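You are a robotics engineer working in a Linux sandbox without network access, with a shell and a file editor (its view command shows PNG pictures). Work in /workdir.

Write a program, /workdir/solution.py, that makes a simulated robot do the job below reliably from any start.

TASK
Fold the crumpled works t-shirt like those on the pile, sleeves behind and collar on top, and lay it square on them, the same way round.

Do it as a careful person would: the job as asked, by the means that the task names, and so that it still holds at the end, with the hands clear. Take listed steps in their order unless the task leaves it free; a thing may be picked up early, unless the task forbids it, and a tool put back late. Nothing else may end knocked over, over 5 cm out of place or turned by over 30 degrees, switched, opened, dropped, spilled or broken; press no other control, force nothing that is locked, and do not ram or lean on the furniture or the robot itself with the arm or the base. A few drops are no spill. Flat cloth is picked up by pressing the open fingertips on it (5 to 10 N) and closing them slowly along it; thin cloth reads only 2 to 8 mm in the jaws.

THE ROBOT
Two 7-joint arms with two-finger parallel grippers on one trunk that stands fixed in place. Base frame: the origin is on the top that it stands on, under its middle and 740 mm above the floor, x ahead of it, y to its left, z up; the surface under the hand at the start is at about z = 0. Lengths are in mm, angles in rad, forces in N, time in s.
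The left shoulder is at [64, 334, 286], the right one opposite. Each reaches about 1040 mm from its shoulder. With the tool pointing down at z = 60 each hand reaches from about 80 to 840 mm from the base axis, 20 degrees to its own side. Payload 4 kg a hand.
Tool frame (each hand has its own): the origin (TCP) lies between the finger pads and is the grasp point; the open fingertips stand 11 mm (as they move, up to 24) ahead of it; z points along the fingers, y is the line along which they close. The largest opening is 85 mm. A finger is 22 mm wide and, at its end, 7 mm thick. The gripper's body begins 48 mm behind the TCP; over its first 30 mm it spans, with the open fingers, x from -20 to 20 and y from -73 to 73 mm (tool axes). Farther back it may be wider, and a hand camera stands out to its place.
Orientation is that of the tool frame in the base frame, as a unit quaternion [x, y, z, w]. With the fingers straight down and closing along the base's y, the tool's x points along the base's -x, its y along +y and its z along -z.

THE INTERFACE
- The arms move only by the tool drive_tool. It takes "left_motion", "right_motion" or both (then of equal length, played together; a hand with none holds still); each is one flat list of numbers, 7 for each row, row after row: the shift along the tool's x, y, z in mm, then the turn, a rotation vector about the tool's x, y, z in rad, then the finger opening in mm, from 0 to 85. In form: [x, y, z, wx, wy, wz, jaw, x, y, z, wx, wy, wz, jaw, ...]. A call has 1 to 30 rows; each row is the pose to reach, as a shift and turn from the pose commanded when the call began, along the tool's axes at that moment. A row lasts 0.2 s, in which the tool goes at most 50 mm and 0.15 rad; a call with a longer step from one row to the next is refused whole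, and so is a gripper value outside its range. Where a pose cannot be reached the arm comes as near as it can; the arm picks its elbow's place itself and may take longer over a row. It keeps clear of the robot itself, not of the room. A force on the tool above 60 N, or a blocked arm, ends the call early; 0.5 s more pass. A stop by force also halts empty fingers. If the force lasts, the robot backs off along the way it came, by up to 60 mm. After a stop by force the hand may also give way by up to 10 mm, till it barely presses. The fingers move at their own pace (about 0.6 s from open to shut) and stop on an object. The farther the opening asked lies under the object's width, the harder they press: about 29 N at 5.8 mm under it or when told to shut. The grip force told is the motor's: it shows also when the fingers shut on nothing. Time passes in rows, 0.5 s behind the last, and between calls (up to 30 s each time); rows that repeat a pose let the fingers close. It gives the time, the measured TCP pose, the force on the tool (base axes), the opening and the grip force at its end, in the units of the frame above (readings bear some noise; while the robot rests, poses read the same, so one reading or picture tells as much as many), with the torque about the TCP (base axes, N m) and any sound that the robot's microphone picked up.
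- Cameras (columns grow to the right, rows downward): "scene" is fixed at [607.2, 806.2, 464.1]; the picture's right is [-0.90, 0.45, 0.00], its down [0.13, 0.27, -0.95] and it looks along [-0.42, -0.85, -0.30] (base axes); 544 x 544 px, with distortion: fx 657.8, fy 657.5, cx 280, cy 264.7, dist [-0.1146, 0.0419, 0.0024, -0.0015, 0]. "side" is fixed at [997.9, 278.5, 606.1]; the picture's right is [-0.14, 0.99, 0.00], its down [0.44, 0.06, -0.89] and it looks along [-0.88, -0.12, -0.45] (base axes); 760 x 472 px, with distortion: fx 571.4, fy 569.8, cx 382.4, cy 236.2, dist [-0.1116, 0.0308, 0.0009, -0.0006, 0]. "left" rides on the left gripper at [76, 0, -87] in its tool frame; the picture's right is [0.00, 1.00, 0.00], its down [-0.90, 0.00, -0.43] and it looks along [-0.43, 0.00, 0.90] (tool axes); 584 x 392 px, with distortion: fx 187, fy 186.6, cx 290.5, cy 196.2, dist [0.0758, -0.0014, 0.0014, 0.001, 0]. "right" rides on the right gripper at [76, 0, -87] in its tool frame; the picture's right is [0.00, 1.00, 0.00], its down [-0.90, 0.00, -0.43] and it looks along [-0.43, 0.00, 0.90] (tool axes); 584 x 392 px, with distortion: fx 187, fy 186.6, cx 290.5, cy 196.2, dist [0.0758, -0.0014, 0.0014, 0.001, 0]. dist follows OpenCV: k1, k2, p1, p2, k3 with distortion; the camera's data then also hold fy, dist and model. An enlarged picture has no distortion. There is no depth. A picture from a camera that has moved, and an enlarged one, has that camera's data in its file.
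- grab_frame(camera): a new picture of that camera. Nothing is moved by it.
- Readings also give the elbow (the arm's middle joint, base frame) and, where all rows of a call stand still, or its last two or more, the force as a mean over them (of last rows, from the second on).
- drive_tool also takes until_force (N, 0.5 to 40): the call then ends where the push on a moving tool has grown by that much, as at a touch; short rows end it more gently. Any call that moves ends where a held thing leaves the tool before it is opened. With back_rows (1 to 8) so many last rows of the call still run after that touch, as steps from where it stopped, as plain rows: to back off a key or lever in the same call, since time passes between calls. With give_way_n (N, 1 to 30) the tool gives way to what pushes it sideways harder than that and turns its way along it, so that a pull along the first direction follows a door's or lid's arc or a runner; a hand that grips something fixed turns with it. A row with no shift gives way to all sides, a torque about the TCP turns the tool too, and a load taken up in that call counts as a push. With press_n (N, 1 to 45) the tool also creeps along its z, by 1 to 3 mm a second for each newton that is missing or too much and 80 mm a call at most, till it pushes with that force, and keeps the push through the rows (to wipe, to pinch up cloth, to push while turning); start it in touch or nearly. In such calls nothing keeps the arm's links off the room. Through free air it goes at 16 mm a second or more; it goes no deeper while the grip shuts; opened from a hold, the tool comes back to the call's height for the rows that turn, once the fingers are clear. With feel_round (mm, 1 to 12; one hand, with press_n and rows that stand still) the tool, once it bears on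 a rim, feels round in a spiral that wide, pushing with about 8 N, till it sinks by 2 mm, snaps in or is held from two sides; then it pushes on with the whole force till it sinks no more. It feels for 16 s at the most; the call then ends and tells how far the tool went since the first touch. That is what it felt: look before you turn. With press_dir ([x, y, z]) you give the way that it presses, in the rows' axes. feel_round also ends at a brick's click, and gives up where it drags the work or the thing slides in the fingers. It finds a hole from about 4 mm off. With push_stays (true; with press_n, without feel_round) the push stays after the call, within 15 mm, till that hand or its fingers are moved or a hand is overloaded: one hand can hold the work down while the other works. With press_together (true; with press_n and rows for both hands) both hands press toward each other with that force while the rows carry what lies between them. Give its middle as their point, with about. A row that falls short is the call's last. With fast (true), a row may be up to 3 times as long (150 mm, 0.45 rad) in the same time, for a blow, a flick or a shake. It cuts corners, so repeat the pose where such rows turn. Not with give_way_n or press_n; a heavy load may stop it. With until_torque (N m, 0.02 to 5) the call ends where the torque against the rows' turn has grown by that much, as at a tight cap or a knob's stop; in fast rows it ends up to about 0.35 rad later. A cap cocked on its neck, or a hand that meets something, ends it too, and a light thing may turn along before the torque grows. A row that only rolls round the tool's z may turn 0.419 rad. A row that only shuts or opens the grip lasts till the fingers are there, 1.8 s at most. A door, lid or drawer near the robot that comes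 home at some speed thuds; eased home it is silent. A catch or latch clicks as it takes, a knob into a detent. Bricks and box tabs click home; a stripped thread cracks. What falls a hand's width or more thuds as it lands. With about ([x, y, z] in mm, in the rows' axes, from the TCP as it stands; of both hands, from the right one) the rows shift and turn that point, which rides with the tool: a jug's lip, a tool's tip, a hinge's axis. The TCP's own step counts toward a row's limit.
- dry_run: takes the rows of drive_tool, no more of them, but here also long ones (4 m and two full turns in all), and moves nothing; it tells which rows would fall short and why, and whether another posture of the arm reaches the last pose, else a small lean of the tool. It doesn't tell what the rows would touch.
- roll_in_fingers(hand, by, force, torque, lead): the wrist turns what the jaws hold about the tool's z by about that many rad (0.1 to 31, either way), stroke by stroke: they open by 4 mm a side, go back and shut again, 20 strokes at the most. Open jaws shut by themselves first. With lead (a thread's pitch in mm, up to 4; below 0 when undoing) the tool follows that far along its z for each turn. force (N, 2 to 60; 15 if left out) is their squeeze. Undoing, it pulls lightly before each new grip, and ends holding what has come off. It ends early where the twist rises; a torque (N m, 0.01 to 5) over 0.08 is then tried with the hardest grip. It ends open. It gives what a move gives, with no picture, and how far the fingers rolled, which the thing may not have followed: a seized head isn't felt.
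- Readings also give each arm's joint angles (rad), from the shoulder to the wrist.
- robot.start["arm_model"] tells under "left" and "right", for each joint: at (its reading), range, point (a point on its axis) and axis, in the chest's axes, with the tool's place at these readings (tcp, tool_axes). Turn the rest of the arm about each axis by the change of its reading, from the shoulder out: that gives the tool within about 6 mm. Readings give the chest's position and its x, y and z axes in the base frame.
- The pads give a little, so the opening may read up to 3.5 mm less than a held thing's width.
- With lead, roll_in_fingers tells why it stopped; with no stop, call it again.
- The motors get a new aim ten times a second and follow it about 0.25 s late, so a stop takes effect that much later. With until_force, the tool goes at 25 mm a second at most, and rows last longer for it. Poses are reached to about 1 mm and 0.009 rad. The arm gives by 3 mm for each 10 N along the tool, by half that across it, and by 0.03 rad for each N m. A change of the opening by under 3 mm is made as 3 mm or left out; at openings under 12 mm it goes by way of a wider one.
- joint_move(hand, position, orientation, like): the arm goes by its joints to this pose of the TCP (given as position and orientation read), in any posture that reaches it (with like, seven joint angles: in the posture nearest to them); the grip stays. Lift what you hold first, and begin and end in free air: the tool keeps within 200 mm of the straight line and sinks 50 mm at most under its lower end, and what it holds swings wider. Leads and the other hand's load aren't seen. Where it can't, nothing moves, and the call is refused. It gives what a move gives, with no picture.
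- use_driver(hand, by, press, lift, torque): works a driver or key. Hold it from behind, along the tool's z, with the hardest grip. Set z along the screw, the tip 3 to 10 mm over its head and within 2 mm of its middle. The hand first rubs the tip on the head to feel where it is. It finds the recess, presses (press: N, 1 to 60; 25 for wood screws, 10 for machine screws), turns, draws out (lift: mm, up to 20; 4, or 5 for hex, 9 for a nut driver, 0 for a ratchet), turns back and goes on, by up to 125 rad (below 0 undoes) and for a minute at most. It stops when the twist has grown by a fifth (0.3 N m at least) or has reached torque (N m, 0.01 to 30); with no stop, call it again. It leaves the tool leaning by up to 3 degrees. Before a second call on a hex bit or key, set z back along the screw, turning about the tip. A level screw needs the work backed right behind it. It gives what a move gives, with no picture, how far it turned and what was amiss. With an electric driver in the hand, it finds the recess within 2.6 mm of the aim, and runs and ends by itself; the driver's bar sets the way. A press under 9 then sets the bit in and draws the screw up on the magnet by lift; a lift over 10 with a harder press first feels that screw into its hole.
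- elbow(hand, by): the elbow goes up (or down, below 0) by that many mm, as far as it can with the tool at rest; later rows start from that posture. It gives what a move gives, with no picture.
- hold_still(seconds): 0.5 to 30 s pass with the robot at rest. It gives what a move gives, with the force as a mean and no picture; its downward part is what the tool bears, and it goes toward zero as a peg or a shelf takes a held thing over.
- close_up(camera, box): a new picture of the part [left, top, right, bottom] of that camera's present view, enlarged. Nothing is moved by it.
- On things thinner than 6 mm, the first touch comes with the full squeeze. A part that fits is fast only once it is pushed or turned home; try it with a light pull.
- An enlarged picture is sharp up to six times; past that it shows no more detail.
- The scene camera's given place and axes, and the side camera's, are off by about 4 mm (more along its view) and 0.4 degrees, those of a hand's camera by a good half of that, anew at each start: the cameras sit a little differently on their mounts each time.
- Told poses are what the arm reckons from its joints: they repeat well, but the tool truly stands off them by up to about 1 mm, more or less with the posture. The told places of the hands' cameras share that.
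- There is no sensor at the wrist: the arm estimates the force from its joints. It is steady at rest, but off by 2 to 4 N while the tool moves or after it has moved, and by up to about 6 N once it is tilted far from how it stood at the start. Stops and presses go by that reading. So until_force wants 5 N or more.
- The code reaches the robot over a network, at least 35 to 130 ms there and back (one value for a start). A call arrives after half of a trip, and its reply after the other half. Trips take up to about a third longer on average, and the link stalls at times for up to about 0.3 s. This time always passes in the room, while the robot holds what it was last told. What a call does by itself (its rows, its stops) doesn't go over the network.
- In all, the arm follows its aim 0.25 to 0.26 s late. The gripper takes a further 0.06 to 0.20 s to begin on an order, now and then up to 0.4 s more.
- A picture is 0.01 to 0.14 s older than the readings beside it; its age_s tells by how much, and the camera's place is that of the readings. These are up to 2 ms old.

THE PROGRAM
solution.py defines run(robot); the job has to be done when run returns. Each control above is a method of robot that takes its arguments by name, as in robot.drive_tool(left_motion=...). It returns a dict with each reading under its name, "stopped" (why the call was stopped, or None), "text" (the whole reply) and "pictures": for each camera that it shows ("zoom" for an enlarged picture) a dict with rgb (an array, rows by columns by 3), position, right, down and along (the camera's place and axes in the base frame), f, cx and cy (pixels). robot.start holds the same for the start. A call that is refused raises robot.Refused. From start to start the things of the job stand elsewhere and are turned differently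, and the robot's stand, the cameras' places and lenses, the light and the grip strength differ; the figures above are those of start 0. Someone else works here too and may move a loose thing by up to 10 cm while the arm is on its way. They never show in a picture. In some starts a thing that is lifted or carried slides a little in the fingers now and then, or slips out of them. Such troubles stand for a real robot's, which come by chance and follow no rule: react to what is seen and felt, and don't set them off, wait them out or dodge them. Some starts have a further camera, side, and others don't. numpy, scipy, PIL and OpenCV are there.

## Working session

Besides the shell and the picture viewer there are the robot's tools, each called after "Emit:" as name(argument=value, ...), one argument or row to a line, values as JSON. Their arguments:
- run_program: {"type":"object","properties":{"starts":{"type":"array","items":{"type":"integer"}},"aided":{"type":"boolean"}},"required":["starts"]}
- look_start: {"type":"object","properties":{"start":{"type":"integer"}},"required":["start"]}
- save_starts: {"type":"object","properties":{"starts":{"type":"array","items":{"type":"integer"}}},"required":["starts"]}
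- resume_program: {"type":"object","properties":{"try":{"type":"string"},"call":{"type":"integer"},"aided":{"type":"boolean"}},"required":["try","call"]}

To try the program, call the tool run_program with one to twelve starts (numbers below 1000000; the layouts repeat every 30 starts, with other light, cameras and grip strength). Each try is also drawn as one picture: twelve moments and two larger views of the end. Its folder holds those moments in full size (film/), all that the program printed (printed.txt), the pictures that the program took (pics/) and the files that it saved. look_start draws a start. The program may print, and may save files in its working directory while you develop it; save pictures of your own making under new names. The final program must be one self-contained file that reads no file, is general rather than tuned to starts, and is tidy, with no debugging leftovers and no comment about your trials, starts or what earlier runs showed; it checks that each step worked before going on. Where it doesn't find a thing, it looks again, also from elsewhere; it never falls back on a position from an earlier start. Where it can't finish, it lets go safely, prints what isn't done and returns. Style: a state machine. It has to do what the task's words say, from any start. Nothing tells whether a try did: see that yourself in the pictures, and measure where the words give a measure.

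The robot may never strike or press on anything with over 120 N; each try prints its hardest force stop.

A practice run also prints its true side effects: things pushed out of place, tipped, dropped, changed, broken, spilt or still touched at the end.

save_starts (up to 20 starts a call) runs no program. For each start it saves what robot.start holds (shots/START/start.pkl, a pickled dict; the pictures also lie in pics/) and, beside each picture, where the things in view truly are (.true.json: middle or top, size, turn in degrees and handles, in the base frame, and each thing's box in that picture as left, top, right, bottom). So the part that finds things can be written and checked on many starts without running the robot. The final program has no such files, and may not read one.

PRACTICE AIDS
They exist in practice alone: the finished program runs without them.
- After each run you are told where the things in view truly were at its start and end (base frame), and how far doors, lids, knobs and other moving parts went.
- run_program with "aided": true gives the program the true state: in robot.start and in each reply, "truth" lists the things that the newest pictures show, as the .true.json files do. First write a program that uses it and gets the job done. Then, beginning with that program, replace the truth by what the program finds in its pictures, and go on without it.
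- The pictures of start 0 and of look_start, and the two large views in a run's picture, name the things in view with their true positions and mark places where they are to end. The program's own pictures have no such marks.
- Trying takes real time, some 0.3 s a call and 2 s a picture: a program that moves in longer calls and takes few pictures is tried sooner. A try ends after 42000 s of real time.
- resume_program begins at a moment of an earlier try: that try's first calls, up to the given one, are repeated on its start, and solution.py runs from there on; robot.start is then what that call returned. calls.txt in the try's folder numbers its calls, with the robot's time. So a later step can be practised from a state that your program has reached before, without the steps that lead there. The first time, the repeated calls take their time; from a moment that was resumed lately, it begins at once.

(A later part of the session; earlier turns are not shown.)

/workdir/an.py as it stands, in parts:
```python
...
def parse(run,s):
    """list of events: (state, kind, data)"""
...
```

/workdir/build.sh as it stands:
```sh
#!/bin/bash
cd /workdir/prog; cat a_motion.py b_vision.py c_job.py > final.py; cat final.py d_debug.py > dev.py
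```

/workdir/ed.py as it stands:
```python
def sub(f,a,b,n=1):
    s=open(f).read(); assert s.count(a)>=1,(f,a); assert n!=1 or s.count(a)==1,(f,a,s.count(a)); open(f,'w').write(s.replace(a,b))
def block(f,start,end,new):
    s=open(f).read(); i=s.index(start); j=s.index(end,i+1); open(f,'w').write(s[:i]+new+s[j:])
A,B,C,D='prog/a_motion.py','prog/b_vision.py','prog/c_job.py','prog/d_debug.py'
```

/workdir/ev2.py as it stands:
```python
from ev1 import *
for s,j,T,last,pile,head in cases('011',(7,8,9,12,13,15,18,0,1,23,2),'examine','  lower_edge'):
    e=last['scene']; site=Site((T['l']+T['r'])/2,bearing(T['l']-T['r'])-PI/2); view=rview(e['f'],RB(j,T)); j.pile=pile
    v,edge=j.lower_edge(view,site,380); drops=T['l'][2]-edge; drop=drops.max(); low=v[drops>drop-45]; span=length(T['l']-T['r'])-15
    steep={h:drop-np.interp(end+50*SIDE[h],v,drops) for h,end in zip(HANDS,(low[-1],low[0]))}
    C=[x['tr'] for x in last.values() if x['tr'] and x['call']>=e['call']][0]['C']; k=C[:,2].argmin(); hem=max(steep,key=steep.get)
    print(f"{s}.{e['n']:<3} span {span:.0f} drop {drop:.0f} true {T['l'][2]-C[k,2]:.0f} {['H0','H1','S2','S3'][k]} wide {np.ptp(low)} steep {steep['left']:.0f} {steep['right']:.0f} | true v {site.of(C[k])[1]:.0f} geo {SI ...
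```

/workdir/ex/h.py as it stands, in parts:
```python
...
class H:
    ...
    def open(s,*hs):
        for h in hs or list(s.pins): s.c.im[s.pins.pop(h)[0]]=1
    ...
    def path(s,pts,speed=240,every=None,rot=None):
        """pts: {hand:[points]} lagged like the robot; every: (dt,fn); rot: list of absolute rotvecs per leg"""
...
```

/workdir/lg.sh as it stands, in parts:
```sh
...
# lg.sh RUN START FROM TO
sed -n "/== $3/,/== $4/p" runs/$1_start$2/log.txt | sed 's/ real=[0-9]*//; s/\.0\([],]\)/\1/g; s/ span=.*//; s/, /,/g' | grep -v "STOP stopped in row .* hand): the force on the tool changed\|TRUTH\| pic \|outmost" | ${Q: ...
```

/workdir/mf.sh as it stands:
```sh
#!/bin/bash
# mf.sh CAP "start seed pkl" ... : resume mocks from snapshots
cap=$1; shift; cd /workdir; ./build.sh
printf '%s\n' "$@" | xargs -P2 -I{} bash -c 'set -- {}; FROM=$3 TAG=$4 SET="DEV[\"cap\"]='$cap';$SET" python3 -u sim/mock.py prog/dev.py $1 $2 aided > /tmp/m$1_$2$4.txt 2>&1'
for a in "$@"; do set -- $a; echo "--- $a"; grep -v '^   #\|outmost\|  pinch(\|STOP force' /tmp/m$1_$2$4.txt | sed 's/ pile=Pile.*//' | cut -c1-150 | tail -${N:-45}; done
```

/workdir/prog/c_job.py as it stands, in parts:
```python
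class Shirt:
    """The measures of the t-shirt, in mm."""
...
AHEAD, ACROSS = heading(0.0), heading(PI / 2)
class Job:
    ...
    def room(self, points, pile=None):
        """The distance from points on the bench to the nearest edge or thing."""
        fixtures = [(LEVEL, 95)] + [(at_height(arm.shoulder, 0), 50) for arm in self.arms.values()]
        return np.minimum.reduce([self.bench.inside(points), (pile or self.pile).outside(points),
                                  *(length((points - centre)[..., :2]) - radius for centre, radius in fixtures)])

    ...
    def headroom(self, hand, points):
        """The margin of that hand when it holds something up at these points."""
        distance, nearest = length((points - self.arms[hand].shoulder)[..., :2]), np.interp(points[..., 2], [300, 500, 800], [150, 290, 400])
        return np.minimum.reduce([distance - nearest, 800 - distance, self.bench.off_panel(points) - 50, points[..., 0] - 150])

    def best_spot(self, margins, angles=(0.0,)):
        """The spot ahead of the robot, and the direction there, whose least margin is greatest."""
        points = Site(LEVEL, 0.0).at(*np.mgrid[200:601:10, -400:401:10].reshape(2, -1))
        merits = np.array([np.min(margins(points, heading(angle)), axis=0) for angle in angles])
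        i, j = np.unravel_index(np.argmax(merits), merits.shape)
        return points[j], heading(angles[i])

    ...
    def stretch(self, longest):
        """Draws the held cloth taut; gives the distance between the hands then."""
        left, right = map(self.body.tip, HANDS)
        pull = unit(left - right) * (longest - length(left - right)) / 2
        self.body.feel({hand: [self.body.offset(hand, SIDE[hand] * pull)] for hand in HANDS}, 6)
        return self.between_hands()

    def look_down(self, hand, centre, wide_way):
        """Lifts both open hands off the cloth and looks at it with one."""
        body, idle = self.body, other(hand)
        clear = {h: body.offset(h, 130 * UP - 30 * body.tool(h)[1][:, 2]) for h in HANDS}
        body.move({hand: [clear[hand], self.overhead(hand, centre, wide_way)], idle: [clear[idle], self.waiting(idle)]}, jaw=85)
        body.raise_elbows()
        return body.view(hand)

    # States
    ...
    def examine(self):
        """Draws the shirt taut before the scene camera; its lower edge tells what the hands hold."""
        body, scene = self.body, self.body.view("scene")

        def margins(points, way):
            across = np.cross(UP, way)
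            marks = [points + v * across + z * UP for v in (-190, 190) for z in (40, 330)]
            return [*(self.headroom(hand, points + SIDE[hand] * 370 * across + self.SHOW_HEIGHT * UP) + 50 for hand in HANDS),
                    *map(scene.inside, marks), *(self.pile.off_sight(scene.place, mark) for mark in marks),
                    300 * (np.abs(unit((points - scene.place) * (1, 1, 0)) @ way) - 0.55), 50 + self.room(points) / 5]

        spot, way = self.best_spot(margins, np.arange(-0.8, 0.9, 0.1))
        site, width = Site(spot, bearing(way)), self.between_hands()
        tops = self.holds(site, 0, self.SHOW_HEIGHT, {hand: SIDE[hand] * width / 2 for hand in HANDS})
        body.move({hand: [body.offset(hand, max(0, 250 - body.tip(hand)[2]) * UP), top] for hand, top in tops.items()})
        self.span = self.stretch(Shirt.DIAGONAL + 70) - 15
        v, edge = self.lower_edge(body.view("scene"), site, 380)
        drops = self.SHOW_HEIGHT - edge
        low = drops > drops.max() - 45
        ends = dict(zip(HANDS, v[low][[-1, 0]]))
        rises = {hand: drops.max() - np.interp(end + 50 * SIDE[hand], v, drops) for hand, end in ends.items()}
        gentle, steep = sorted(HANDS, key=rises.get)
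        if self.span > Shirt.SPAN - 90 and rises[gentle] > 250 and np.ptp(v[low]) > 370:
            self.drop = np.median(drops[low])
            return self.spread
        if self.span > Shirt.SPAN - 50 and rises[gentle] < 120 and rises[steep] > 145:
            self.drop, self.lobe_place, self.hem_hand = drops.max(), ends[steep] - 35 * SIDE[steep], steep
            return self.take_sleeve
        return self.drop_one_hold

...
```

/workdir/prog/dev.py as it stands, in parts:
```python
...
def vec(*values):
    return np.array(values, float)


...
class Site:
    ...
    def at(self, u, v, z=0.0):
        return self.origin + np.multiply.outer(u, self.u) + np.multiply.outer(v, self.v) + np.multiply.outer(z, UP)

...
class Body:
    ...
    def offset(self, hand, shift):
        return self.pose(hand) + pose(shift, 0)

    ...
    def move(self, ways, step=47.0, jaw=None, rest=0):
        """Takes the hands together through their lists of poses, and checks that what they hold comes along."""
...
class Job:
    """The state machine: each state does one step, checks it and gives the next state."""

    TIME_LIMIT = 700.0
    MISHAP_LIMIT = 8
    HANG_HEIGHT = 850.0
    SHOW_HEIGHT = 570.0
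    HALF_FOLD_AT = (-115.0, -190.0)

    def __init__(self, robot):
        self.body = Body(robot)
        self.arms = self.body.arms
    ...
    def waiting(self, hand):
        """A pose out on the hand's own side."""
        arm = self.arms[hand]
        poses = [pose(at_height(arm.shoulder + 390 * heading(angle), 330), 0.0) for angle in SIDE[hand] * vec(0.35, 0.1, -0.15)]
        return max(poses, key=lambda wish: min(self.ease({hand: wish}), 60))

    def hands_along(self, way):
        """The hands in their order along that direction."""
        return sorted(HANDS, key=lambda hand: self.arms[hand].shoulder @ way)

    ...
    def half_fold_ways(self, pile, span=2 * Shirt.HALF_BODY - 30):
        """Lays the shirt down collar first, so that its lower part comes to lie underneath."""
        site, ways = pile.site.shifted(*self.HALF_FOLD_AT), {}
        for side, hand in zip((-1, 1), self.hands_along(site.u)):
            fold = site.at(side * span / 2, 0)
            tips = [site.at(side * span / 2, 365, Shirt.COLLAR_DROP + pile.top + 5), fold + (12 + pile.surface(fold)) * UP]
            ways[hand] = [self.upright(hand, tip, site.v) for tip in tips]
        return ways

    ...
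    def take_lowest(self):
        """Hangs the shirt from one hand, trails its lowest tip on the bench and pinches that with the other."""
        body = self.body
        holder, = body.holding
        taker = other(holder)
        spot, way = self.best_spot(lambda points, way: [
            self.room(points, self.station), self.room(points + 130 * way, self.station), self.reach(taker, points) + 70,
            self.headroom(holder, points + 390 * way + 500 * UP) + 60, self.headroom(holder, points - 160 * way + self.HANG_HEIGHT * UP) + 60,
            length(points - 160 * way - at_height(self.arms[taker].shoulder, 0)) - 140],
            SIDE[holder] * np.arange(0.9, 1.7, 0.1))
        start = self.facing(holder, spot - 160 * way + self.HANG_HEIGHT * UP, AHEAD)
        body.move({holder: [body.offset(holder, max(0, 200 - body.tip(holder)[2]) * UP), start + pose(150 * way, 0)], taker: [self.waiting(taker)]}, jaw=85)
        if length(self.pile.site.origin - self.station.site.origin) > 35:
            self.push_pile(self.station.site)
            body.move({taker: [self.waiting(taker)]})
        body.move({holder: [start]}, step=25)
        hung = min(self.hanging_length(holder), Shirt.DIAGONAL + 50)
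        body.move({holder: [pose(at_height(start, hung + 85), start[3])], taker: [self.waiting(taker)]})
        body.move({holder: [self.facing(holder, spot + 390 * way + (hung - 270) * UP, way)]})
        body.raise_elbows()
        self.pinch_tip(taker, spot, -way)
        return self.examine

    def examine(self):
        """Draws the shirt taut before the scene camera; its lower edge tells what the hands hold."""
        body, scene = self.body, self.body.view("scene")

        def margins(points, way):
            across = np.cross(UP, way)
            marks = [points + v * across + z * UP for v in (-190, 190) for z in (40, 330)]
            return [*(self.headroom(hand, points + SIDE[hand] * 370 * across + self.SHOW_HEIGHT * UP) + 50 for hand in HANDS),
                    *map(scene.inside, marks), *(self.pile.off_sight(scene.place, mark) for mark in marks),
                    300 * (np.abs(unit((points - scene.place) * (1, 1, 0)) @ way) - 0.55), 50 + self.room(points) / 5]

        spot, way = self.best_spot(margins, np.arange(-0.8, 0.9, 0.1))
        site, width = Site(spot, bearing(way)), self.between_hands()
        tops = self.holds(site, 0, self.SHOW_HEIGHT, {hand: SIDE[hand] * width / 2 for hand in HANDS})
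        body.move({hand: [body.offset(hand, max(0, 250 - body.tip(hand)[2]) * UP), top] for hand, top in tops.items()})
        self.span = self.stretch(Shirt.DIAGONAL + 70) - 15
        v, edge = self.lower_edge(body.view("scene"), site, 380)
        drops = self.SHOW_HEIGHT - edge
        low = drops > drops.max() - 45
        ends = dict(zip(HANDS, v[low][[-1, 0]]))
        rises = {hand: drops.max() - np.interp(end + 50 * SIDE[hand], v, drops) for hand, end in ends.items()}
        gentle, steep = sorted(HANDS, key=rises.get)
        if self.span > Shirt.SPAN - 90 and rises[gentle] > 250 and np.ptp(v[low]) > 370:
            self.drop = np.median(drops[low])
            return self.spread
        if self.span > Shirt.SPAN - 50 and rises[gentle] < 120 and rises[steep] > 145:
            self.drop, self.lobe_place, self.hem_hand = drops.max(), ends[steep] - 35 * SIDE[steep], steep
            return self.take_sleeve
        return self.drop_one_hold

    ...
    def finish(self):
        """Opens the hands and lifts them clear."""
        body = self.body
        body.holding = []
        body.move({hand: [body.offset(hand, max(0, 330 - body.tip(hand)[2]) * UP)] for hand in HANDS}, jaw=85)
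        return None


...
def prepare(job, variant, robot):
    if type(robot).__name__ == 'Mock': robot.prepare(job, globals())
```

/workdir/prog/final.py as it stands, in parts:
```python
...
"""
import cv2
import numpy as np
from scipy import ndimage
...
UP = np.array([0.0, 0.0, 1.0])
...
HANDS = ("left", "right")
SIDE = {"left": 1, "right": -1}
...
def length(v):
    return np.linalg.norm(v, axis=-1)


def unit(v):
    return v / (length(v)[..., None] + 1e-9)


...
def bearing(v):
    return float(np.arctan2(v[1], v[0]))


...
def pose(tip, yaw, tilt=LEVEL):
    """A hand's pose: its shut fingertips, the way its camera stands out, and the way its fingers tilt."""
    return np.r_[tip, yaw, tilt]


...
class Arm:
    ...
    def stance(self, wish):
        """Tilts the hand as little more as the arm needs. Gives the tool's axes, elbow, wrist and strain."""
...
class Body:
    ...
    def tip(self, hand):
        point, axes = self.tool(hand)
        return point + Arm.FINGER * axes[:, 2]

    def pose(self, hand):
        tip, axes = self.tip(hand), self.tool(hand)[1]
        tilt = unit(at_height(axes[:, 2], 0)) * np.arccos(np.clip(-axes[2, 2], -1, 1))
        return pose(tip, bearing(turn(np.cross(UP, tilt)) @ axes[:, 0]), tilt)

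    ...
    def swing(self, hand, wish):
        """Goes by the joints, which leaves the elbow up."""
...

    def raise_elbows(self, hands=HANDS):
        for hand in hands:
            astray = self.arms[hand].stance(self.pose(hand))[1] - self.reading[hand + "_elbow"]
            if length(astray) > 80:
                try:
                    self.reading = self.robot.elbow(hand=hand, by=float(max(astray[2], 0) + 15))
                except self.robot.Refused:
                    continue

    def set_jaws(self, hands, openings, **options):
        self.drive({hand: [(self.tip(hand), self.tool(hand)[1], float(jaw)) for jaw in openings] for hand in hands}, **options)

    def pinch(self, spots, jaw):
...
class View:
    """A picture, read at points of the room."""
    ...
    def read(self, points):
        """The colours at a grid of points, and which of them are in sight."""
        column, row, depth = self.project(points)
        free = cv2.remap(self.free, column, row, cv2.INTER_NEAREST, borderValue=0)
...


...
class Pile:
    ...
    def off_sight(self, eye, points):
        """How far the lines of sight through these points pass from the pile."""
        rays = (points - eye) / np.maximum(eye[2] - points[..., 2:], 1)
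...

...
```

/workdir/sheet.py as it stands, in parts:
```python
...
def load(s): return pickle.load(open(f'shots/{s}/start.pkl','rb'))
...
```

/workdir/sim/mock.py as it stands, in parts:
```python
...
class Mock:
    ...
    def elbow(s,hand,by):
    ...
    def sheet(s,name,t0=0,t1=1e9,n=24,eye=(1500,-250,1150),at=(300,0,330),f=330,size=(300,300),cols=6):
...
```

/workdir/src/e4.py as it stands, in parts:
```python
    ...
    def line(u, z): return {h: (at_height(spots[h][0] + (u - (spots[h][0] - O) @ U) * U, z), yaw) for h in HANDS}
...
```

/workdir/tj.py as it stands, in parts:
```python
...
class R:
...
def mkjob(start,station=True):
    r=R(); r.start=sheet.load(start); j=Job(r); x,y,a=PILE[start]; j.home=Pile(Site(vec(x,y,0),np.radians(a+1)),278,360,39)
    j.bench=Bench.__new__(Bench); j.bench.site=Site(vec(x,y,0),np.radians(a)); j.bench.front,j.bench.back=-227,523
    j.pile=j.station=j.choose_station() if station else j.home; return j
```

```bash
cd /workdir; cat sheet.py | head -20; python3 - <<'E'
import sheet,numpy as np
for s in list(range(20)):
    out=''
    for k in (s,s+30):
        try: d=sheet.load(k)
        except Exception as e: out+=' none'; continue
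        p=d['pictures']['scene']; out+=f" | {k} {np.round(p['position']).astype(int)} {np.round(p['along'],2)} f{p['f']:.0f} {'side' in d['pictures']}"
    print(out)
E
```

```text
import pickle,json,numpy as np,cv2,sys,glob
def load(s): return pickle.load(open(f'shots/{s}/start.pkl','rb'))
def truth(s):
    T={}
    for f in glob.glob(f'shots/{s}/pics/*.true.json'):
        for t in json.load(open(f))['things']:
            T[(t['name'],tuple(t['centre']))]=t
    return list(T.values())
if __name__=='__main__':
  for g in range(5):
    rows=[]
    for s in range(g*6,g*6+6):
        d=load(s); ims=[]
        for c in ['scene','side','right','left']:
            if c in d['pictures']:
                im=d['pictures'][c]['rgb']; 
            else: im=np.zeros((472,760,3),np.uint8)
            W={'scene':300,'side':440,'right':440,'left':440}[c]
            ims.append(cv2.resize(im,(W,295),interpolation=cv2.INTER_AREA))
        r=np.hstack(ims); cv2.putText(r,str(s),(5,25),0,1,(255,0,0),2); rows.append(r)
 | 0 [607 806 464] [-0.42 -0.85 -0.3 ] f658 True | 30 [934 416 493] [-0.86 -0.37 -0.35] f658 True
 | 1 [1001 -112  361] [-0.87  0.45 -0.18] f624 True | 31 [1053  -50  382] [-0.91  0.37 -0.2 ] f658 True
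 | 2 [1070 -838  540] [-0.63  0.74 -0.25] f658 True | 32 [1005  180  523] [-0.93 -0.08 -0.35] f658 True
 | 3 [937 596 428] [-0.81 -0.52 -0.25] f658 True | 33 [966 136 443] [-0.95  0.   -0.3 ] f658 True
 | 4 [1080  155  488] [-0.93  0.12 -0.35] f536 True | 34 [829 754 502] [-0.64 -0.68 -0.35] f658 True
 | 5 [998 516 497] [-0.87 -0.35 -0.34] f558 True | 35 [1011  427  478] [-0.9  -0.29 -0.33] f649 True
 | 6 [1074  416  350] [-0.96 -0.23 -0.16] f584 True | 36 [963 469 496] [-0.89 -0.29 -0.36] f644 True
 | 7 [993 468 346] [-0.82 -0.56 -0.13] f658 True | 37 [1068   81  510] [-0.95 -0.01 -0.3 ] f658 True
 | 8 [658 622 540] [-0.49 -0.78 -0.39] f658 True | 38 [983 177 365] [-0.96 -0.21 -0.17] f658 True
 | 9 [928 436 379] [-0.78 -0.6  -0.17] f658 True | 39 [1319 -417  480] [-0.9   0.39 -0.21] f658 True
 | 10 [-642 -485  478] [ 0.91  0.3  -0.28] f421 True | 40 [-902 -622  434] [ 0.91  0.38 -0.18] f637 True
 | 11 [ 944 -849  447] [-0.58  0.79 -0.18] f658 True | 41 [982 236 344] [-0.95 -0.26 -0.14] f658 True
 | 12 [1033  -49  411] [-0.97  0.11 -0.21] f658 True | 42 [ 865 1034  477] [-0.5  -0.84 -0.2 ] f658 True
 | 13 [939 433 375] [-0.81 -0.56 -0.17] f658 True | 43 [1020  335  544] [-0.87 -0.36 -0.33] f615 True
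 | 14 [-512 -456  515] [ 0.88  0.32 -0.34] f475 True | 44 [-501 -541  454] [ 0.86  0.43 -0.28] f483 True
 | 15 [965 215 406] [-0.95 -0.24 -0.21] f658 True | 45 [1028  184  412] [-0.95 -0.23 -0.21] f658 True
 | 16 [ 954 -516  574] [-0.86  0.36 -0.36] f552 True | 46 [ 952 -719  407] [-0.82  0.54 -0.18] f553 True
 | 17 [978 535 398] [-0.86 -0.47 -0.21] f658 True | 47 [1236  542  613] [-0.87 -0.35 -0.35] f658 True
 | 18 [1056  -97  395] [-0.97  0.16 -0.19] f648 True | 48 [1029 -143  401] [-0.95  0.23 -0.2 ] f658 True
 | 19 [1093  262  384] [-0.98  0.01 -0.21] f579 True | 49 [771 764 482] [-0.59 -0.74 -0.32] f658 True
```

```bash
cd /workdir; sed -i 's/x,y,a=PILE\[start\]/x,y,a=PILE[start%30]/' tj.py; cat > t2.py <<'E'
from tj import *
for s in range(50):
    if PILE[s%30][2]!=45: continue
    self=j=mkjob(s); scene=View(j.body.robot.start['pictures']['scene'],j.body,'scene'); out=f'{s} cam {np.degrees(bearing(scene.place-(400,50,0))):.0f}'
    for pen in (0,1):
        def margins(points, way):
            across = np.cross(UP, way)
            marks = [points + v * across + z * UP for v in (-190, 190) for z in (40, 330)] if not pen else [points + v * across + 70 * UP for v in (-230, 230)]+[points+300*UP]
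            return [*(self.headroom(hand, points + SIDE[hand] * 370 * across + self.SHOW_HEIGHT * UP) + 50 for hand in HANDS),
                    *map(scene.inside, marks), *(self.pile.off_sight(scene.place, mark) for mark in marks),
                    300 * (np.abs(unit((points - scene.place) * (1, 1, 0)) @ way) - (0.55,0.5)[pen]), 50 + self.room(points) / 5 - pen*60*abs(way[1])]
        spot, way = self.best_spot(margins, np.arange(-0.8, 0.9, 0.1)); out+=f' | {spot[:2].astype(int)} {bearing(way):.1f} min {min(margins(spot,way)):.0f} #{np.argmin(margins(spot,way))}'
    print(out)
E
python3 t2.py
```

```text
0 cam 75 | [ 320 -290] 0.5 min 34 #11 | [380 180] 0.3 min 27 #0
1 cam -15 | [280 260] 0.1 min 73 #11 | [200 400] -0.0 min 71 #9
2 cam -53 | [280 340] -0.3 min 68 #10 | [240 350] -0.2 min 62 #9
3 cam 46 | [280 230] 0.1 min 54 #5 | [320 210] 0.1 min 68 #3
4 cam 9 | [280 260] 0.1 min 73 #11 | [200 400] -0.0 min 71 #9
5 cam 38 | [280 260] 0.1 min 73 #11 | [330 240] -0.0 min 69 #9
6 cam 28 | [280 260] 0.1 min 73 #11 | [350 210] -0.0 min 70 #9
7 cam 35 | [390  10] -0.0 min 66 #1 | [400  40] -0.0 min 69 #9
8 cam 66 | [ 280 -310] 0.4 min 36 #0 | [ 209 -320] 0.2 min 30 #8
9 cam 36 | [420 -90] 0.1 min 58 #11 | [390 -70] -0.0 min 65 #9
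11 cam -59 | [270 330] -0.3 min 54 #10 | [230 340] -0.2 min 52 #8
12 cam -9 | [390  20] -0.0 min 64 #8 | [390  20] -0.0 min 56 #6
13 cam 35 | [390 -40] -0.0 min 59 #4 | [390 -10] -0.0 min 63 #3
15 cam 16 | [370   0] -0.0 min 45 #3 | [380  30] -0.0 min 54 #1
17 cam 40 | [380  50] -0.0 min 54 #1 | [390  70] -0.0 min 64 #2
18 cam -13 | [390  10] -0.0 min 66 #1 | [390   0] -0.0 min 63 #2
19 cam 17 | [280 260] 0.1 min 73 #11 | [200 400] -0.0 min 71 #9
21 cam 57 | [ 249 -320] 0.3 min 39 #11 | [440  20] 0.2 min 38 #2
22 cam -9 | [280 260] 0.1 min 73 #11 | [370 180] -0.0 min 72 #9
23 cam 51 | [450  30] 0.2 min 55 #10 | [400 110] 0.1 min 68 #8
24 cam 12 | [390 -30] -0.0 min 60 #4 | [390 -10] -0.0 min 63 #3
26 cam 50 | [490  10] 0.3 min 56 #8 | [410  60] 0.1 min 62 #0
27 cam -1 | [390  10] -0.0 min 62 #4 | [370  10] -0.0 min 46 #1
30 cam 34 | [370  70] -0.0 min 46 #1 | [380  70] -0.0 min 50 #6
31 cam -9 | [280 260] 0.1 min 73 #11 | [200 400] -0.0 min 71 #9
32 cam 12 | [390 110] 0.1 min 63 #8 | [390 110] 0.1 min 59 #6
33 cam 9 | [360 120] 0.1 min 38 #8 | [340 160] 0.1 min 47 #3
34 cam 59 | [310 250] 0.2 min 65 #8 | [310 220] 0.1 min 69 #9
35 cam 32 | [290 240] 0.1 min 62 #8 | [310 220] 0.1 min 69 #9
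36 cam 37 | [280 260] 0.1 min 73 #11 | [330 240] -0.0 min 69 #9
37 cam 3 | [390  20] -0.0 min 59 #3 | [380  20] -0.0 min 55 #1
38 cam 12 | [380   0] -0.0 min 51 #4 | [380  20] -0.0 min 54 #2
39 cam -27 | [220 400] -0.0 min 75 #11 | [220 390] -0.0 min 74 #9
41 cam 18 | [380  20] -0.0 min 52 #4 | [380  40] -0.0 min 54 #1
42 cam 65 | [280 290] 0.3 min 66 #11 | [250 280] 0.1 min 62 #8
43 cam 25 | [390  10] -0.0 min 66 #1 | [390  10] -0.0 min 66 #1
45 cam 12 | [390 -20] -0.0 min 62 #4 | [390  10] -0.0 min 66 #1
47 cam 30 | [280 260] 0.1 min 73 #11 | [330 240] -0.0 min 69 #9
48 cam -17 | [390  20] -0.0 min 61 #2 | [390  10] -0.0 min 57 #2
49 cam 63 | [290 240] 0.1 min 59 #5 | [310 220] 0.1 min 66 #3
```

```bash
cd /workdir; python3 - <<'E'
from ed import *
sub(C,'''            marks = [points + v * across + z * UP for v in (-190, 190) for z in (40, 330)]
''','''            marks = [points + v * across + z * UP for v, z in ((-230, 70), (230, 70), (0, 300))]
''')
sub(C,'''@ way) - 0.55), 50 + self.room(points) / 5]''','''@ way) - 0.5), 50 + self.room(points) / 5,
                    75 - np.abs(points @ ACROSS) / 8 - 50 * abs(way @ ACROSS)]''')
block(A,'    def raise_elbows','    def set_jaws','''    def raise_elbows(self, hands=HANDS):
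        """Mends the posture of arms that have drifted away from elbow up."""
        for hand in hands:
            astray = self.arms[hand].stance(self.pose(hand))[1] - self.reading[hand + "_elbow"]
            twist = abs(self.reading[hand + "_joint angles"][2])
            if twist > 1.6 and hand not in self.holding and self.tip(hand)[2] > 240:
                self.swing(hand, self.pose(hand))
            elif length(astray) > (30 if 0.9 < twist < 1.6 else 80):
                with suppress(self.robot.Refused):
                    self.reading = self.robot.elbow(hand=hand, by=float(max(astray[2], 0) + 15))

''')
sub(A,'import cv2\n','from contextlib import suppress\n\nimport cv2\n')
sub(C,'''        self.span = self.stretch(Shirt.DIAGONAL + 70) - 15
''','''        body.raise_elbows()
        self.span = self.stretch(Shirt.DIAGONAL + 70) - 15
''')
E
./build.sh; cat > t2.py <<'E'
from tj import *
import inspect,textwrap
src=open('prog/c_job.py').read(); i=src.index('        def margins(points, way):'); code=textwrap.dedent(src[i:src.index('        spot, way = self.best_spot(margins',i)])
out=[]
for s in range(50):
    if PILE[s%30][2]!=45: continue
    self=j=mkjob(s); scene=View(j.body.robot.start['pictures']['scene'],j.body,'scene'); exec(code)
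    spot, way = self.best_spot(margins, np.arange(-0.8, 0.9, 0.1)); out.append(f'{s}: {spot[:2].astype(int)} {bearing(way):.1f} m{min(margins(spot,way)):.0f}#{np.argmin(margins(spot,way))}')
print(' | '.join(out))
E
python3 t2.py; python3 - <<'E'
from ed import *
sub('ev2.py','steep {steep','steep {steep') if 0 else 0
E
ls /tmp/mock/7_0/*.pkl; cat mt.py | head -30
```

```text
0: [380 180] 0.3 m27#0 | 1: [380 180] -0.0 m52#2 | 2: [410 -50] -0.1 m55#9 | 3: [390  70] -0.0 m61#6 | 4: [340 190] -0.0 m51#10 | 5: [390  60] -0.0 m56#2 | 6: [370 130] 0.1 m54#10 | 7: [400  40] -0.0 m69#9 | 8: [ 420 -220] 0.4 m28#10 | 9: [390 -70] -0.0 m65#9 | 11: [ 380 -110] -0.1 m51#9 | 12: [390  20] -0.0 m56#6 | 13: [390 -10] -0.0 m63#3 | 15: [380  30] -0.0 m54#1 | 17: [390  70] -0.0 m64#2 | 18: [390   0] -0.0 m63#2 | 19: [350 180] -0.0 m52#10 | 21: [440  20] 0.2 m38#2 | 22: [370 150] -0.0 m56#10 | 23: [410  70] 0.1 m61#8 | 24: [390 -10] -0.0 m63#3 | 26: [460  10] 0.2 m63#8 | 27: [370  10] -0.0 m46#1 | 30: [380  70] -0.0 m50#6 | 31: [340 200] -0.0 m50#10 | 32: [380  90] -0.0 m58#1 | 33: [340 160] 0.1 m47#3 | 34: [430  80] 0.2 m51#8 | 35: [340 170] 0.1 m49#10 | 36: [330 210] -0.0 m49#10 | 37: [380  20] -0.0 m55#1 | 38: [380  20] -0.0 m54#2 | 39: [400 -30] -0.0 m69#9 | 41: [380  40] -0.0 m54#1 | 42: [520  40] 0.4 m51#10 | 43: [390  10] -0.0 m66#1 | 45: [390  10] -0.0 m66#1 | 47: [400  40] -0.0 m68#6 | 48: [390  10] -0.0 m57#2 | 49: [320 180] 0.1 m46#0
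/tmp/mock/7_0/m.pkl
/tmp/mock/7_0/s01_survey.pkl
/tmp/mock/7_0/s02_pick_up.pkl
/tmp/mock/7_0/s03_take_lowest.pkl
/tmp/mock/7_0/s04_examine.pkl
/tmp/mock/7_0/s05_take_sleeve.pkl
/tmp/mock/7_0/s06_examine.pkl
/tmp/mock/7_0/s07_spread.pkl
/tmp/mock/7_0/s08_fold_across.pkl
/tmp/mock/7_0/s09_fold_sides.pkl
/tmp/mock/7_0/s10_inspect.pkl
/tmp/mock/7_0/s11_return_pile.pkl
/tmp/mock/7_0/s12_finish.pkl
# top views of mock film at given times: python3 mt.py DIR t1 t2 ...  (appends a row per DIR)
import sys,pickle,cv2
sys.path.insert(0,'sim'); import mock,numpy as np
rows=[]
for spec in sys.argv[1:]:
    d,ts=spec.split(':'); m=mock.Mock.__new__(mock.Mock); m.__dict__.update(pickle.load(open(f'/tmp/mock/{d}/m.pkl','rb'))); row=[]
    for t in ts.split(','):
        side=t.endswith('s'); t=float(t.rstrip('s')); x=list(min(m.film,key=lambda x:abs(x[5]-t))); x[1]=x[1][:4]; x[2]=x[2][:4]; x[3]=x[3][:4]
        if side: al=m.V*.97-mock.Z*.243; p=dict(position=x[4]+mock.Z*200-al*1500,along=al,right=m.U,down=np.cross(al,m.U),f=720,cx=180,cy=180)
        else: p=dict(position=x[4]+mock.Z*3000-m.U*50+m.V*50,along=-mock.Z,right=m.U,down=-m.V,f=1300,cx=180,cy=180)
        row.append(cv2.putText(m.draw(p,360,360,x),f'{d} {x[5]:.0f}',(3,14),0,.5,(255,0,0)))
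    rows.append(np.hstack(row))
W=max(r.shape[1] for r in rows); cv2.imwrite('/workdir/v/a.png',np.vstack([np.pad(r,((0,0),(0,W-r.shape[1]),(0,0))) for r in rows])[...,::-1])
```

```bash
cd /workdir; python3 mt.py 7_0:110,128,143s,147s,160 1_1:127,145,165s,168s,179; grep -n "q\[" /tmp/m7_0.txt | sed -n '1p' | cut -c1-50; for f in /tmp/m7_0.txt; do grep "^==" $f | cut -c1-30 | tail -6; done
```

```text
3:   #1 drive 5  t=1.6 real=0 | l [478, 259, 499] 
== spread t=101.3 span=703.1 d
== fold_across t=110.6 span=70
== fold_sides t=128.6 span=703
== inspect t=154.0 span=703.1 
== return_pile t=158.1 span=70
== finish t=158.1 span=703.1 d
```

View /workdir/v/a.png

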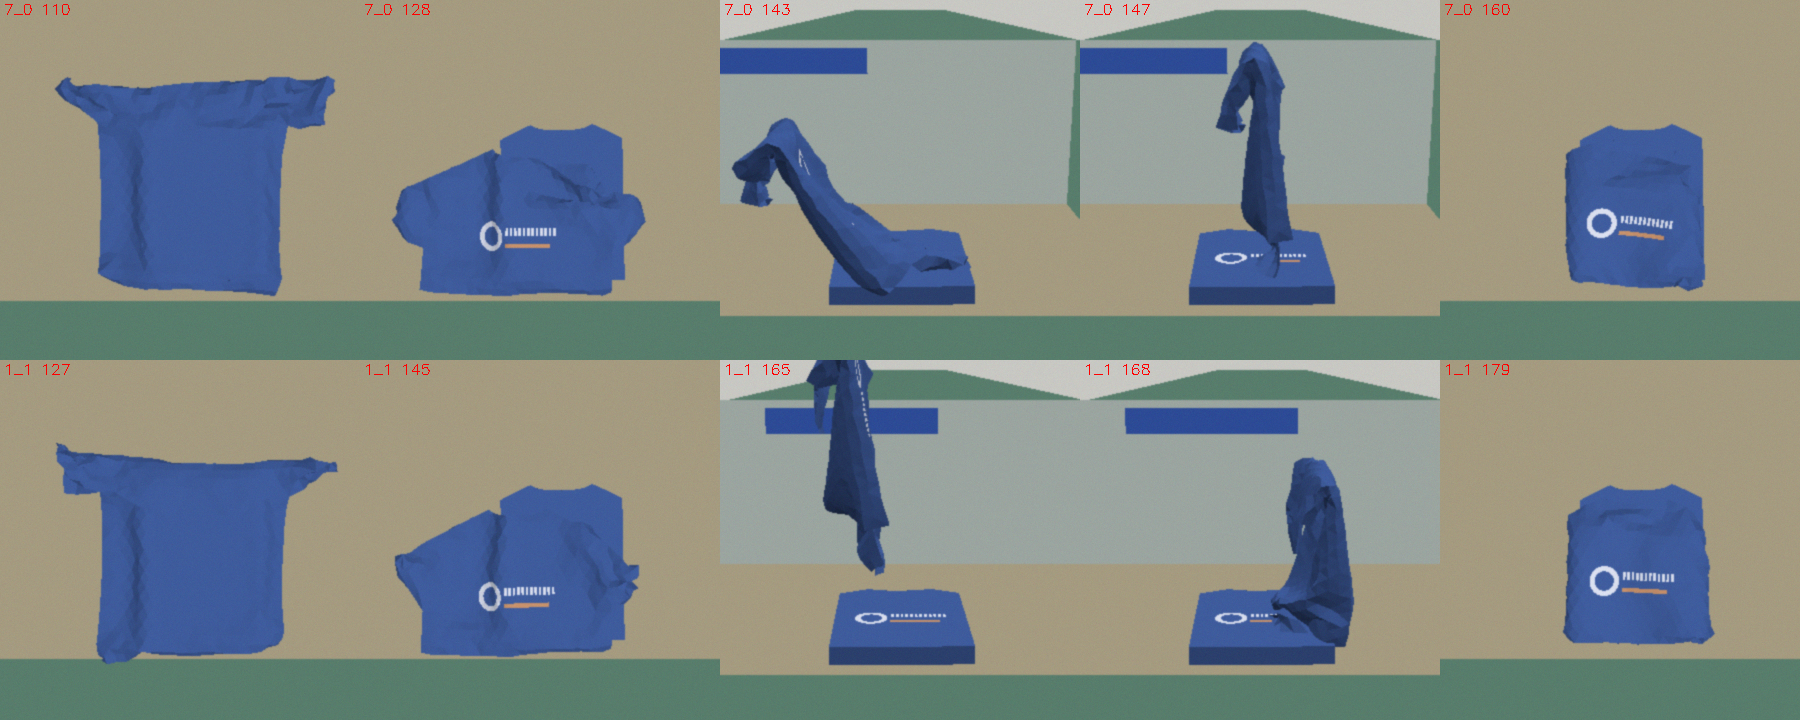

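```bash
cd /workdir; cat > mu.py <<'E'
# side profiles (v,z) of mock cloth in strips of u
import sys,pickle,cv2
sys.path.insert(0,'sim'); import mock,numpy as np
rows=[]
for spec in sys.argv[1:]:
    d,t0,t1=spec.split(':'); m=mock.Mock.__new__(mock.Mock); m.__dict__.update(pickle.load(open(f'/tmp/mock/{d}/m.pkl','rb')))
    for lo,hi in ((-30,60),(-215,-150)):
        row=[]
        for x in [x for x in m.film if float(t0)<=x[5]<=float(t1)][:10]:
            im=np.full((190,186,3),255,'u1'); P=x[0]-x[4]; Q=lambda v,z:(int((v+220)/2.6),int(185-z/2.6)); cv2.rectangle(im,Q(-179,0),Q(179,37),(200,200,200),-1); uv=m.c.uv
            for a,b in m.c.E:
                if lo<uv[a,0]<hi and lo<uv[b,0]<hi: cv2.line(im,Q(P[a]@m.V,P[a,2]),Q(P[b]@m.V,P[b,2]),(255,0,0) if uv[a,1]>-355 else (0,0,255))
            row.append(cv2.putText(im,f'{d} {x[5]:.1f}',(3,14),0,.4,(0,0,0)))
        rows.append(np.hstack(row))
W=max(r.shape[1] for r in rows); cv2.imwrite('/workdir/v/a.png',np.vstack([np.pad(r,((0,0),(0,W-r.shape[1]),(0,0))) for r in rows]))
E
grep -A12 "find_seams" /tmp/m7_0.txt | grep "drive" | cut -c1-50; python3 mu.py 7_0:123:128 1_1:140:145
```

```text
   #65 drive 8  t=115.5 real=145 | l [582, 542, 11
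   #66 drive 6 {'press_n': 7} t=117.3 real=149 | l
   #67 drive 3 {'press_n': 7} t=119.4 real=153 | l
   #68 drive 11  t=122.3 real=158 | l [458, 533, 3
   #69 drive 2 {'until_force': 6} t=124.3 real=160
   #70 drive 12  t=127.3 real=167 | l [746, 305, 5
   #71 drive 1  t=128.6 real=170 | l [746, 305, 53
   #72 drive 16  t=132.4 real=181 | l [414, 212, 4
```

View /workdir/v/a.png

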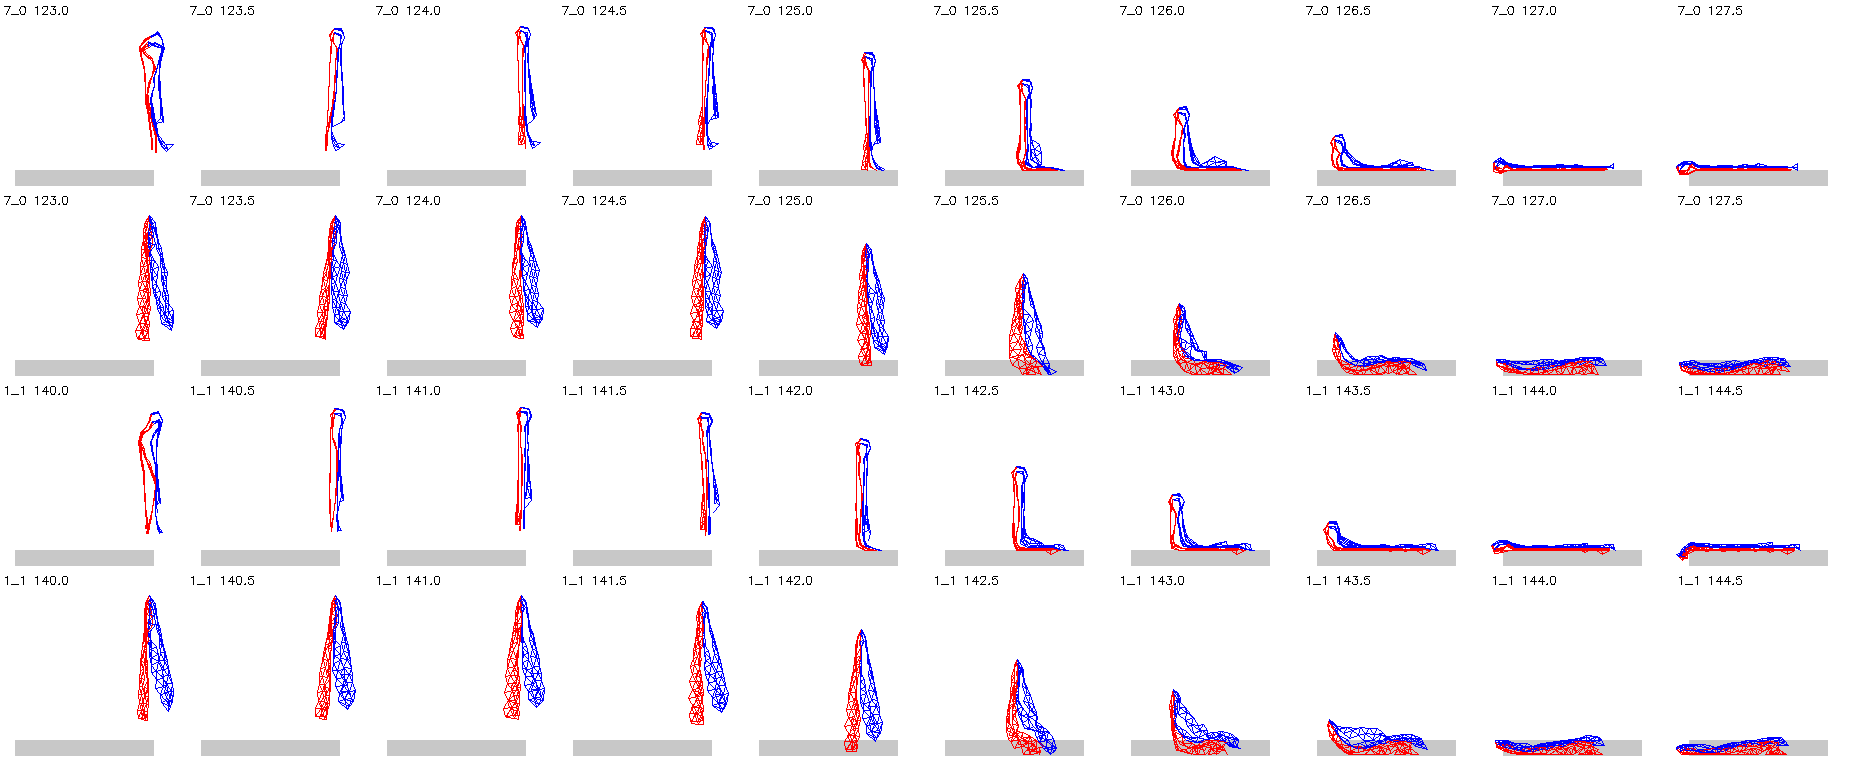

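```bash
cd /workdir; python3 - <<'E'
from ed import *
sub(C,'''        body.move({holder: [body.offset(holder, max(0, 200 - body.tip(holder)[2]) * UP), start + pose(150 * way, 0)], taker: [self.waiting(taker)]}, jaw=85)
''','''        aside = start + pose(150 * way, 0)
        body.move({holder: [self.raised(holder, 200), aside - pose(300 * UP, 0), aside], taker: [self.raised(taker, 200), self.waiting(taker)]}, jaw=85)
''')
sub(C,'''    def hands_along(''','''    def raised(self, hand, height):
        """The hand's present pose, lifted to that height if it is lower."""
        return self.body.offset(hand, max(0, height - self.body.tip(hand)[2]) * UP)

    def hands_along(''')
sub(C,'body.offset(hand, max(0, 250 - body.tip(hand)[2]) * UP)','self.raised(hand, 250)',2)
sub(C,'body.offset(hand, max(0, 330 - body.tip(hand)[2]) * UP)','self.raised(hand, 330)')
sub(C,'TIME_LIMIT = 700.0','TIME_LIMIT = 400.0')
sub(D,"    if type(robot).__name__ == 'Mock': robot.prepare(job, globals())","    Shirt.SIDE_HOLDS = vec(22, (225, 248)[variant % 2]); print('VARIANT', Shirt.SIDE_HOLDS)\n    if type(robot).__name__ == 'Mock': robot.prepare(job, globals())")
E
./build.sh; python3 - <<'E'
import sheet
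print([(s,int(sheet.load(s)['pictures']['left']['rgb'].astype(int).sum())%2) for s in (30,31,32,33,34,37,38,39,41,42)])
E
time N=14 ./mf.sh 100 "7 0 /tmp/mock/7_0/s03_take_lowest.pkl b" "1 1 /tmp/mock/1_1/s04_examine.pkl b"; cp prog/dev.py solution.py
```

```text
[(30, 1), (31, 0), (32, 0), (33, 1), (34, 0), (37, 0), (38, 0), (39, 0), (41, 0), (42, 0)]
--- 7 0 /tmp/mock/7_0/s03_take_lowest.pkl b
== fold_across t=134.2 span=705.0 drop=490.0 at=int64 holding=[]
  HELD {}
  find_seams((View, View)) -> ([335.55 257.41   0.  ], [602.27 533.66   0.  ])
  stretch(455.0) -> 454.8
== fold_sides t=152.1 span=705.0 drop=490.0 at=int64 holding=[]
  HELD {}
  find_logo(Map) -> <1049>
== inspect t=177.5 span=705.0 drop=490.0 at=int64 holding=[]
  HELD {}
  find_logo(Map) -> <1060>
== return_pile t=181.5 span=705.0 drop=490.0 at=int64 holding=[]
CAPPED
bench -223.0 521.0 home Pile([530.43 355.6 ],46.0,280x362,38) station Pile([530.43 355.6 ],46.0,280x362,38)
end t=183 real=198
--- 1 1 /tmp/mock/1_1/s04_examine.pkl b
  find_seams((View, View)) -> ([326.86 266.86   0.  ], [592.62 541.27   0.  ])
!! t=133.1 left vs robot -3
!! t=133.1 right vs robot -3
  stretch(455.0) -> 455.3
== fold_sides t=141.3 span=675.2 drop=480.0 at=int64 holding=[]
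  HELD {}
  find_logo(Map) -> <1063>
== inspect t=166.6 span=675.2 drop=480.0 at=int64 holding=[]
  HELD {}
  find_logo(Map) -> <1104>
== return_pile t=174.1 span=675.2 drop=480.0 at=int64 holding=[]
CAPPED
bench -223.0 521.0 home Pile([671.43 496.86],45.9,280x362,38) station Pile([536.37 357.41],45.9,280x362,38)
end t=175 real=157
real	3m21.027s
user	5m56.559s
sys	0m0.695s
```

```bash
cd /workdir; grep "^==\|| l \[\|!!" /tmp/m1_1b.txt | sed 's/ span=.*//; s/ real=[0-9]*//; s/ F\[[^]]*\]//g; s/, /,/g' | cut -c1-190 | sed -n 12,34p
```

```text
   #13 drive 3 {'press_n': 7} t=105.1 | l [350,102,2] w3.9 q[0.7,0.6,-0.0,2.1,0.0,0.4,-1.2]
== examine t=105.1
   #15 drive 16  t=109.1 | l [380,423,567] w3.9 q[0.2,-0.1,0.4,1.1,0.1,1.8,-0.6] | r [380,-64,569] w5.1 q[0.3,0.1,-0.5,0.8,0.1,1.8,-1.5]
   #16 drive 9 {'until_force': 6} t=113.9 | l [380,525,567] w3.9 q[0.1,0.0,0.7,1.0,-0.1,1.8,-0.2] | r [380,-165,570] w5.1 q[0.0,-0.0,-0.4,1.0,-0.1,1.8,-1.2]
== spread t=113.9
   #18 drive 14  t=117.5 | l [902,474,558] w3.9 q[0.0,0.7,0.7,0.6,-0.6,0.8,-0.4] | r [432,-10,558] w5.1 q[0.4,0.3,-0.7,0.6,0.3,1.9,-0.0]
   #19 drive 19  t=121.9 | l [520,740,76] w3.9 q[-0.1,1.3,0.9,0.8,-0.1,1.4,-0.2] | r [154,362,75] w5.1 q[0.7,1.2,-0.9,1.3,-0.0,0.6,-0.2]
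   #20 drive 1  t=123.3 | l [519,740,75] w50.0 q[-0.1,1.3,0.9,0.8,-0.1,1.4,-0.2] | r [154,362,75] w50.0 q[0.7,1.2,-0.9,1.3,-0.0,0.6,-0.2]
== fold_across t=123.3
   #21 drive 9  t=125.7 | l [649,460,290] w85.0 q[0.0,0.8,0.7,0.7,-0.5,1.7,-0.4] | r [385,186,289] w85.0 q[0.9,0.8,-0.5,0.6,0.4,1.7,-0.4]
   #24 drive 8  t=128.1 | l [593,540,11] w50.0 q[-0.1,1.0,0.6,1.4,-0.6,1.0,0.0] | r [328,266,11] w50.0 q[1.0,1.1,-0.5,0.9,0.5,1.2,-0.6]
   #25 drive 6 {'press_n': 7} t=129.9 | l [593,540,-2] w50.0 q[-0.1,1.0,0.6,1.4,-0.6,1.0,0.0] | r [328,266,-2] w50.0 q[1.0,1.2,-0.5,0.9,0.5,1.1,-0.6]
   #26 drive 3 {'press_n': 7} t=132.1 | l [593,540,2] w4.2 q[-0.1,1.0,0.6,1.4,-0.6,1.0,0.0] | r [328,266,2] w4.2 q[1.0,1.1,-0.5,0.9,0.5,1.1,-0.6]
!! t=133.1 left vs robot -3
!! t=133.1 right vs robot -3
   #27 drive 11  t=134.9 | l [465,535,395] w4.2 q[-0.0,0.4,0.8,1.1,-0.3,1.8,-0.1] | r [199,260,395] w4.2 q[1.2,0.7,-0.5,0.6,0.4,1.8,-0.7]
   #28 drive 2 {'until_force': 6} t=137.0 | l [490,560,396] w4.2 q[-0.1,0.5,0.8,0.9,-0.4,1.8,-0.1] | r [174,233,395] w4.2 q[1.1,0.6,-0.6,0.8,0.3,1.7,-0.7]
   #29 drive 12  t=140.0 | l [752,307,50] w4.2 q[0.2,1.2,0.7,0.7,-0.6,1.4,-0.6] | r [436,-18,19] w4.2 q[0.4,0.8,-0.4,1.7,0.5,0.8,-0.3]
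   #30 drive 1  t=141.3 | l [752,306,49] w40.0 q[0.2,1.2,0.7,0.6,-0.6,1.4,-0.6] | r [436,-19,18] w40.0 q[0.4,0.8,-0.4,1.7,0.5,0.8,-0.3]
== fold_sides t=141.3
   #31 drive 16  t=145.1 | l [420,215,440] w85.0 q[0.7,0.2,0.5,1.2,-0.1,1.8,0.5] | r [426,-463,330] w85.0 q[-0.5,0.2,-0.2,1.5,0.0,1.5,0.3]
   #33 drive 12  t=148.2 | l [370,199,251] w85.0 q[0.8,0.1,0.4,1.9,-0.0,1.2,0.4] | r [517,56,250] w85.0 q[0.6,0.8,-0.3,0.9,0.2,1.5,-1.6]
   #34 drive 6  t=150.1 | l [371,198,10] w50.0 q[0.6,0.6,0.2,2.2,-0.4,0.4,0.7] | r [517,58,11] w50.0 q[0.6,1.0,-0.3,1.2,0.3,1.0,-1.6]
```

```bash
cd /workdir; python3 - <<'E'
from ed import *
sub(A,'(30 if 0.9 < twist < 1.6 else 80)','(30 if 0.5 < twist < 1.6 else 80)')
sub(C,'site.at(side * span / 2, 365,','site.at(side * span / 2, 360,')
E
./build.sh; cp prog/dev.py solution.py; python3 -c "import ast;ast.parse(open('solution.py').read())"
```

```text
(no output)
```

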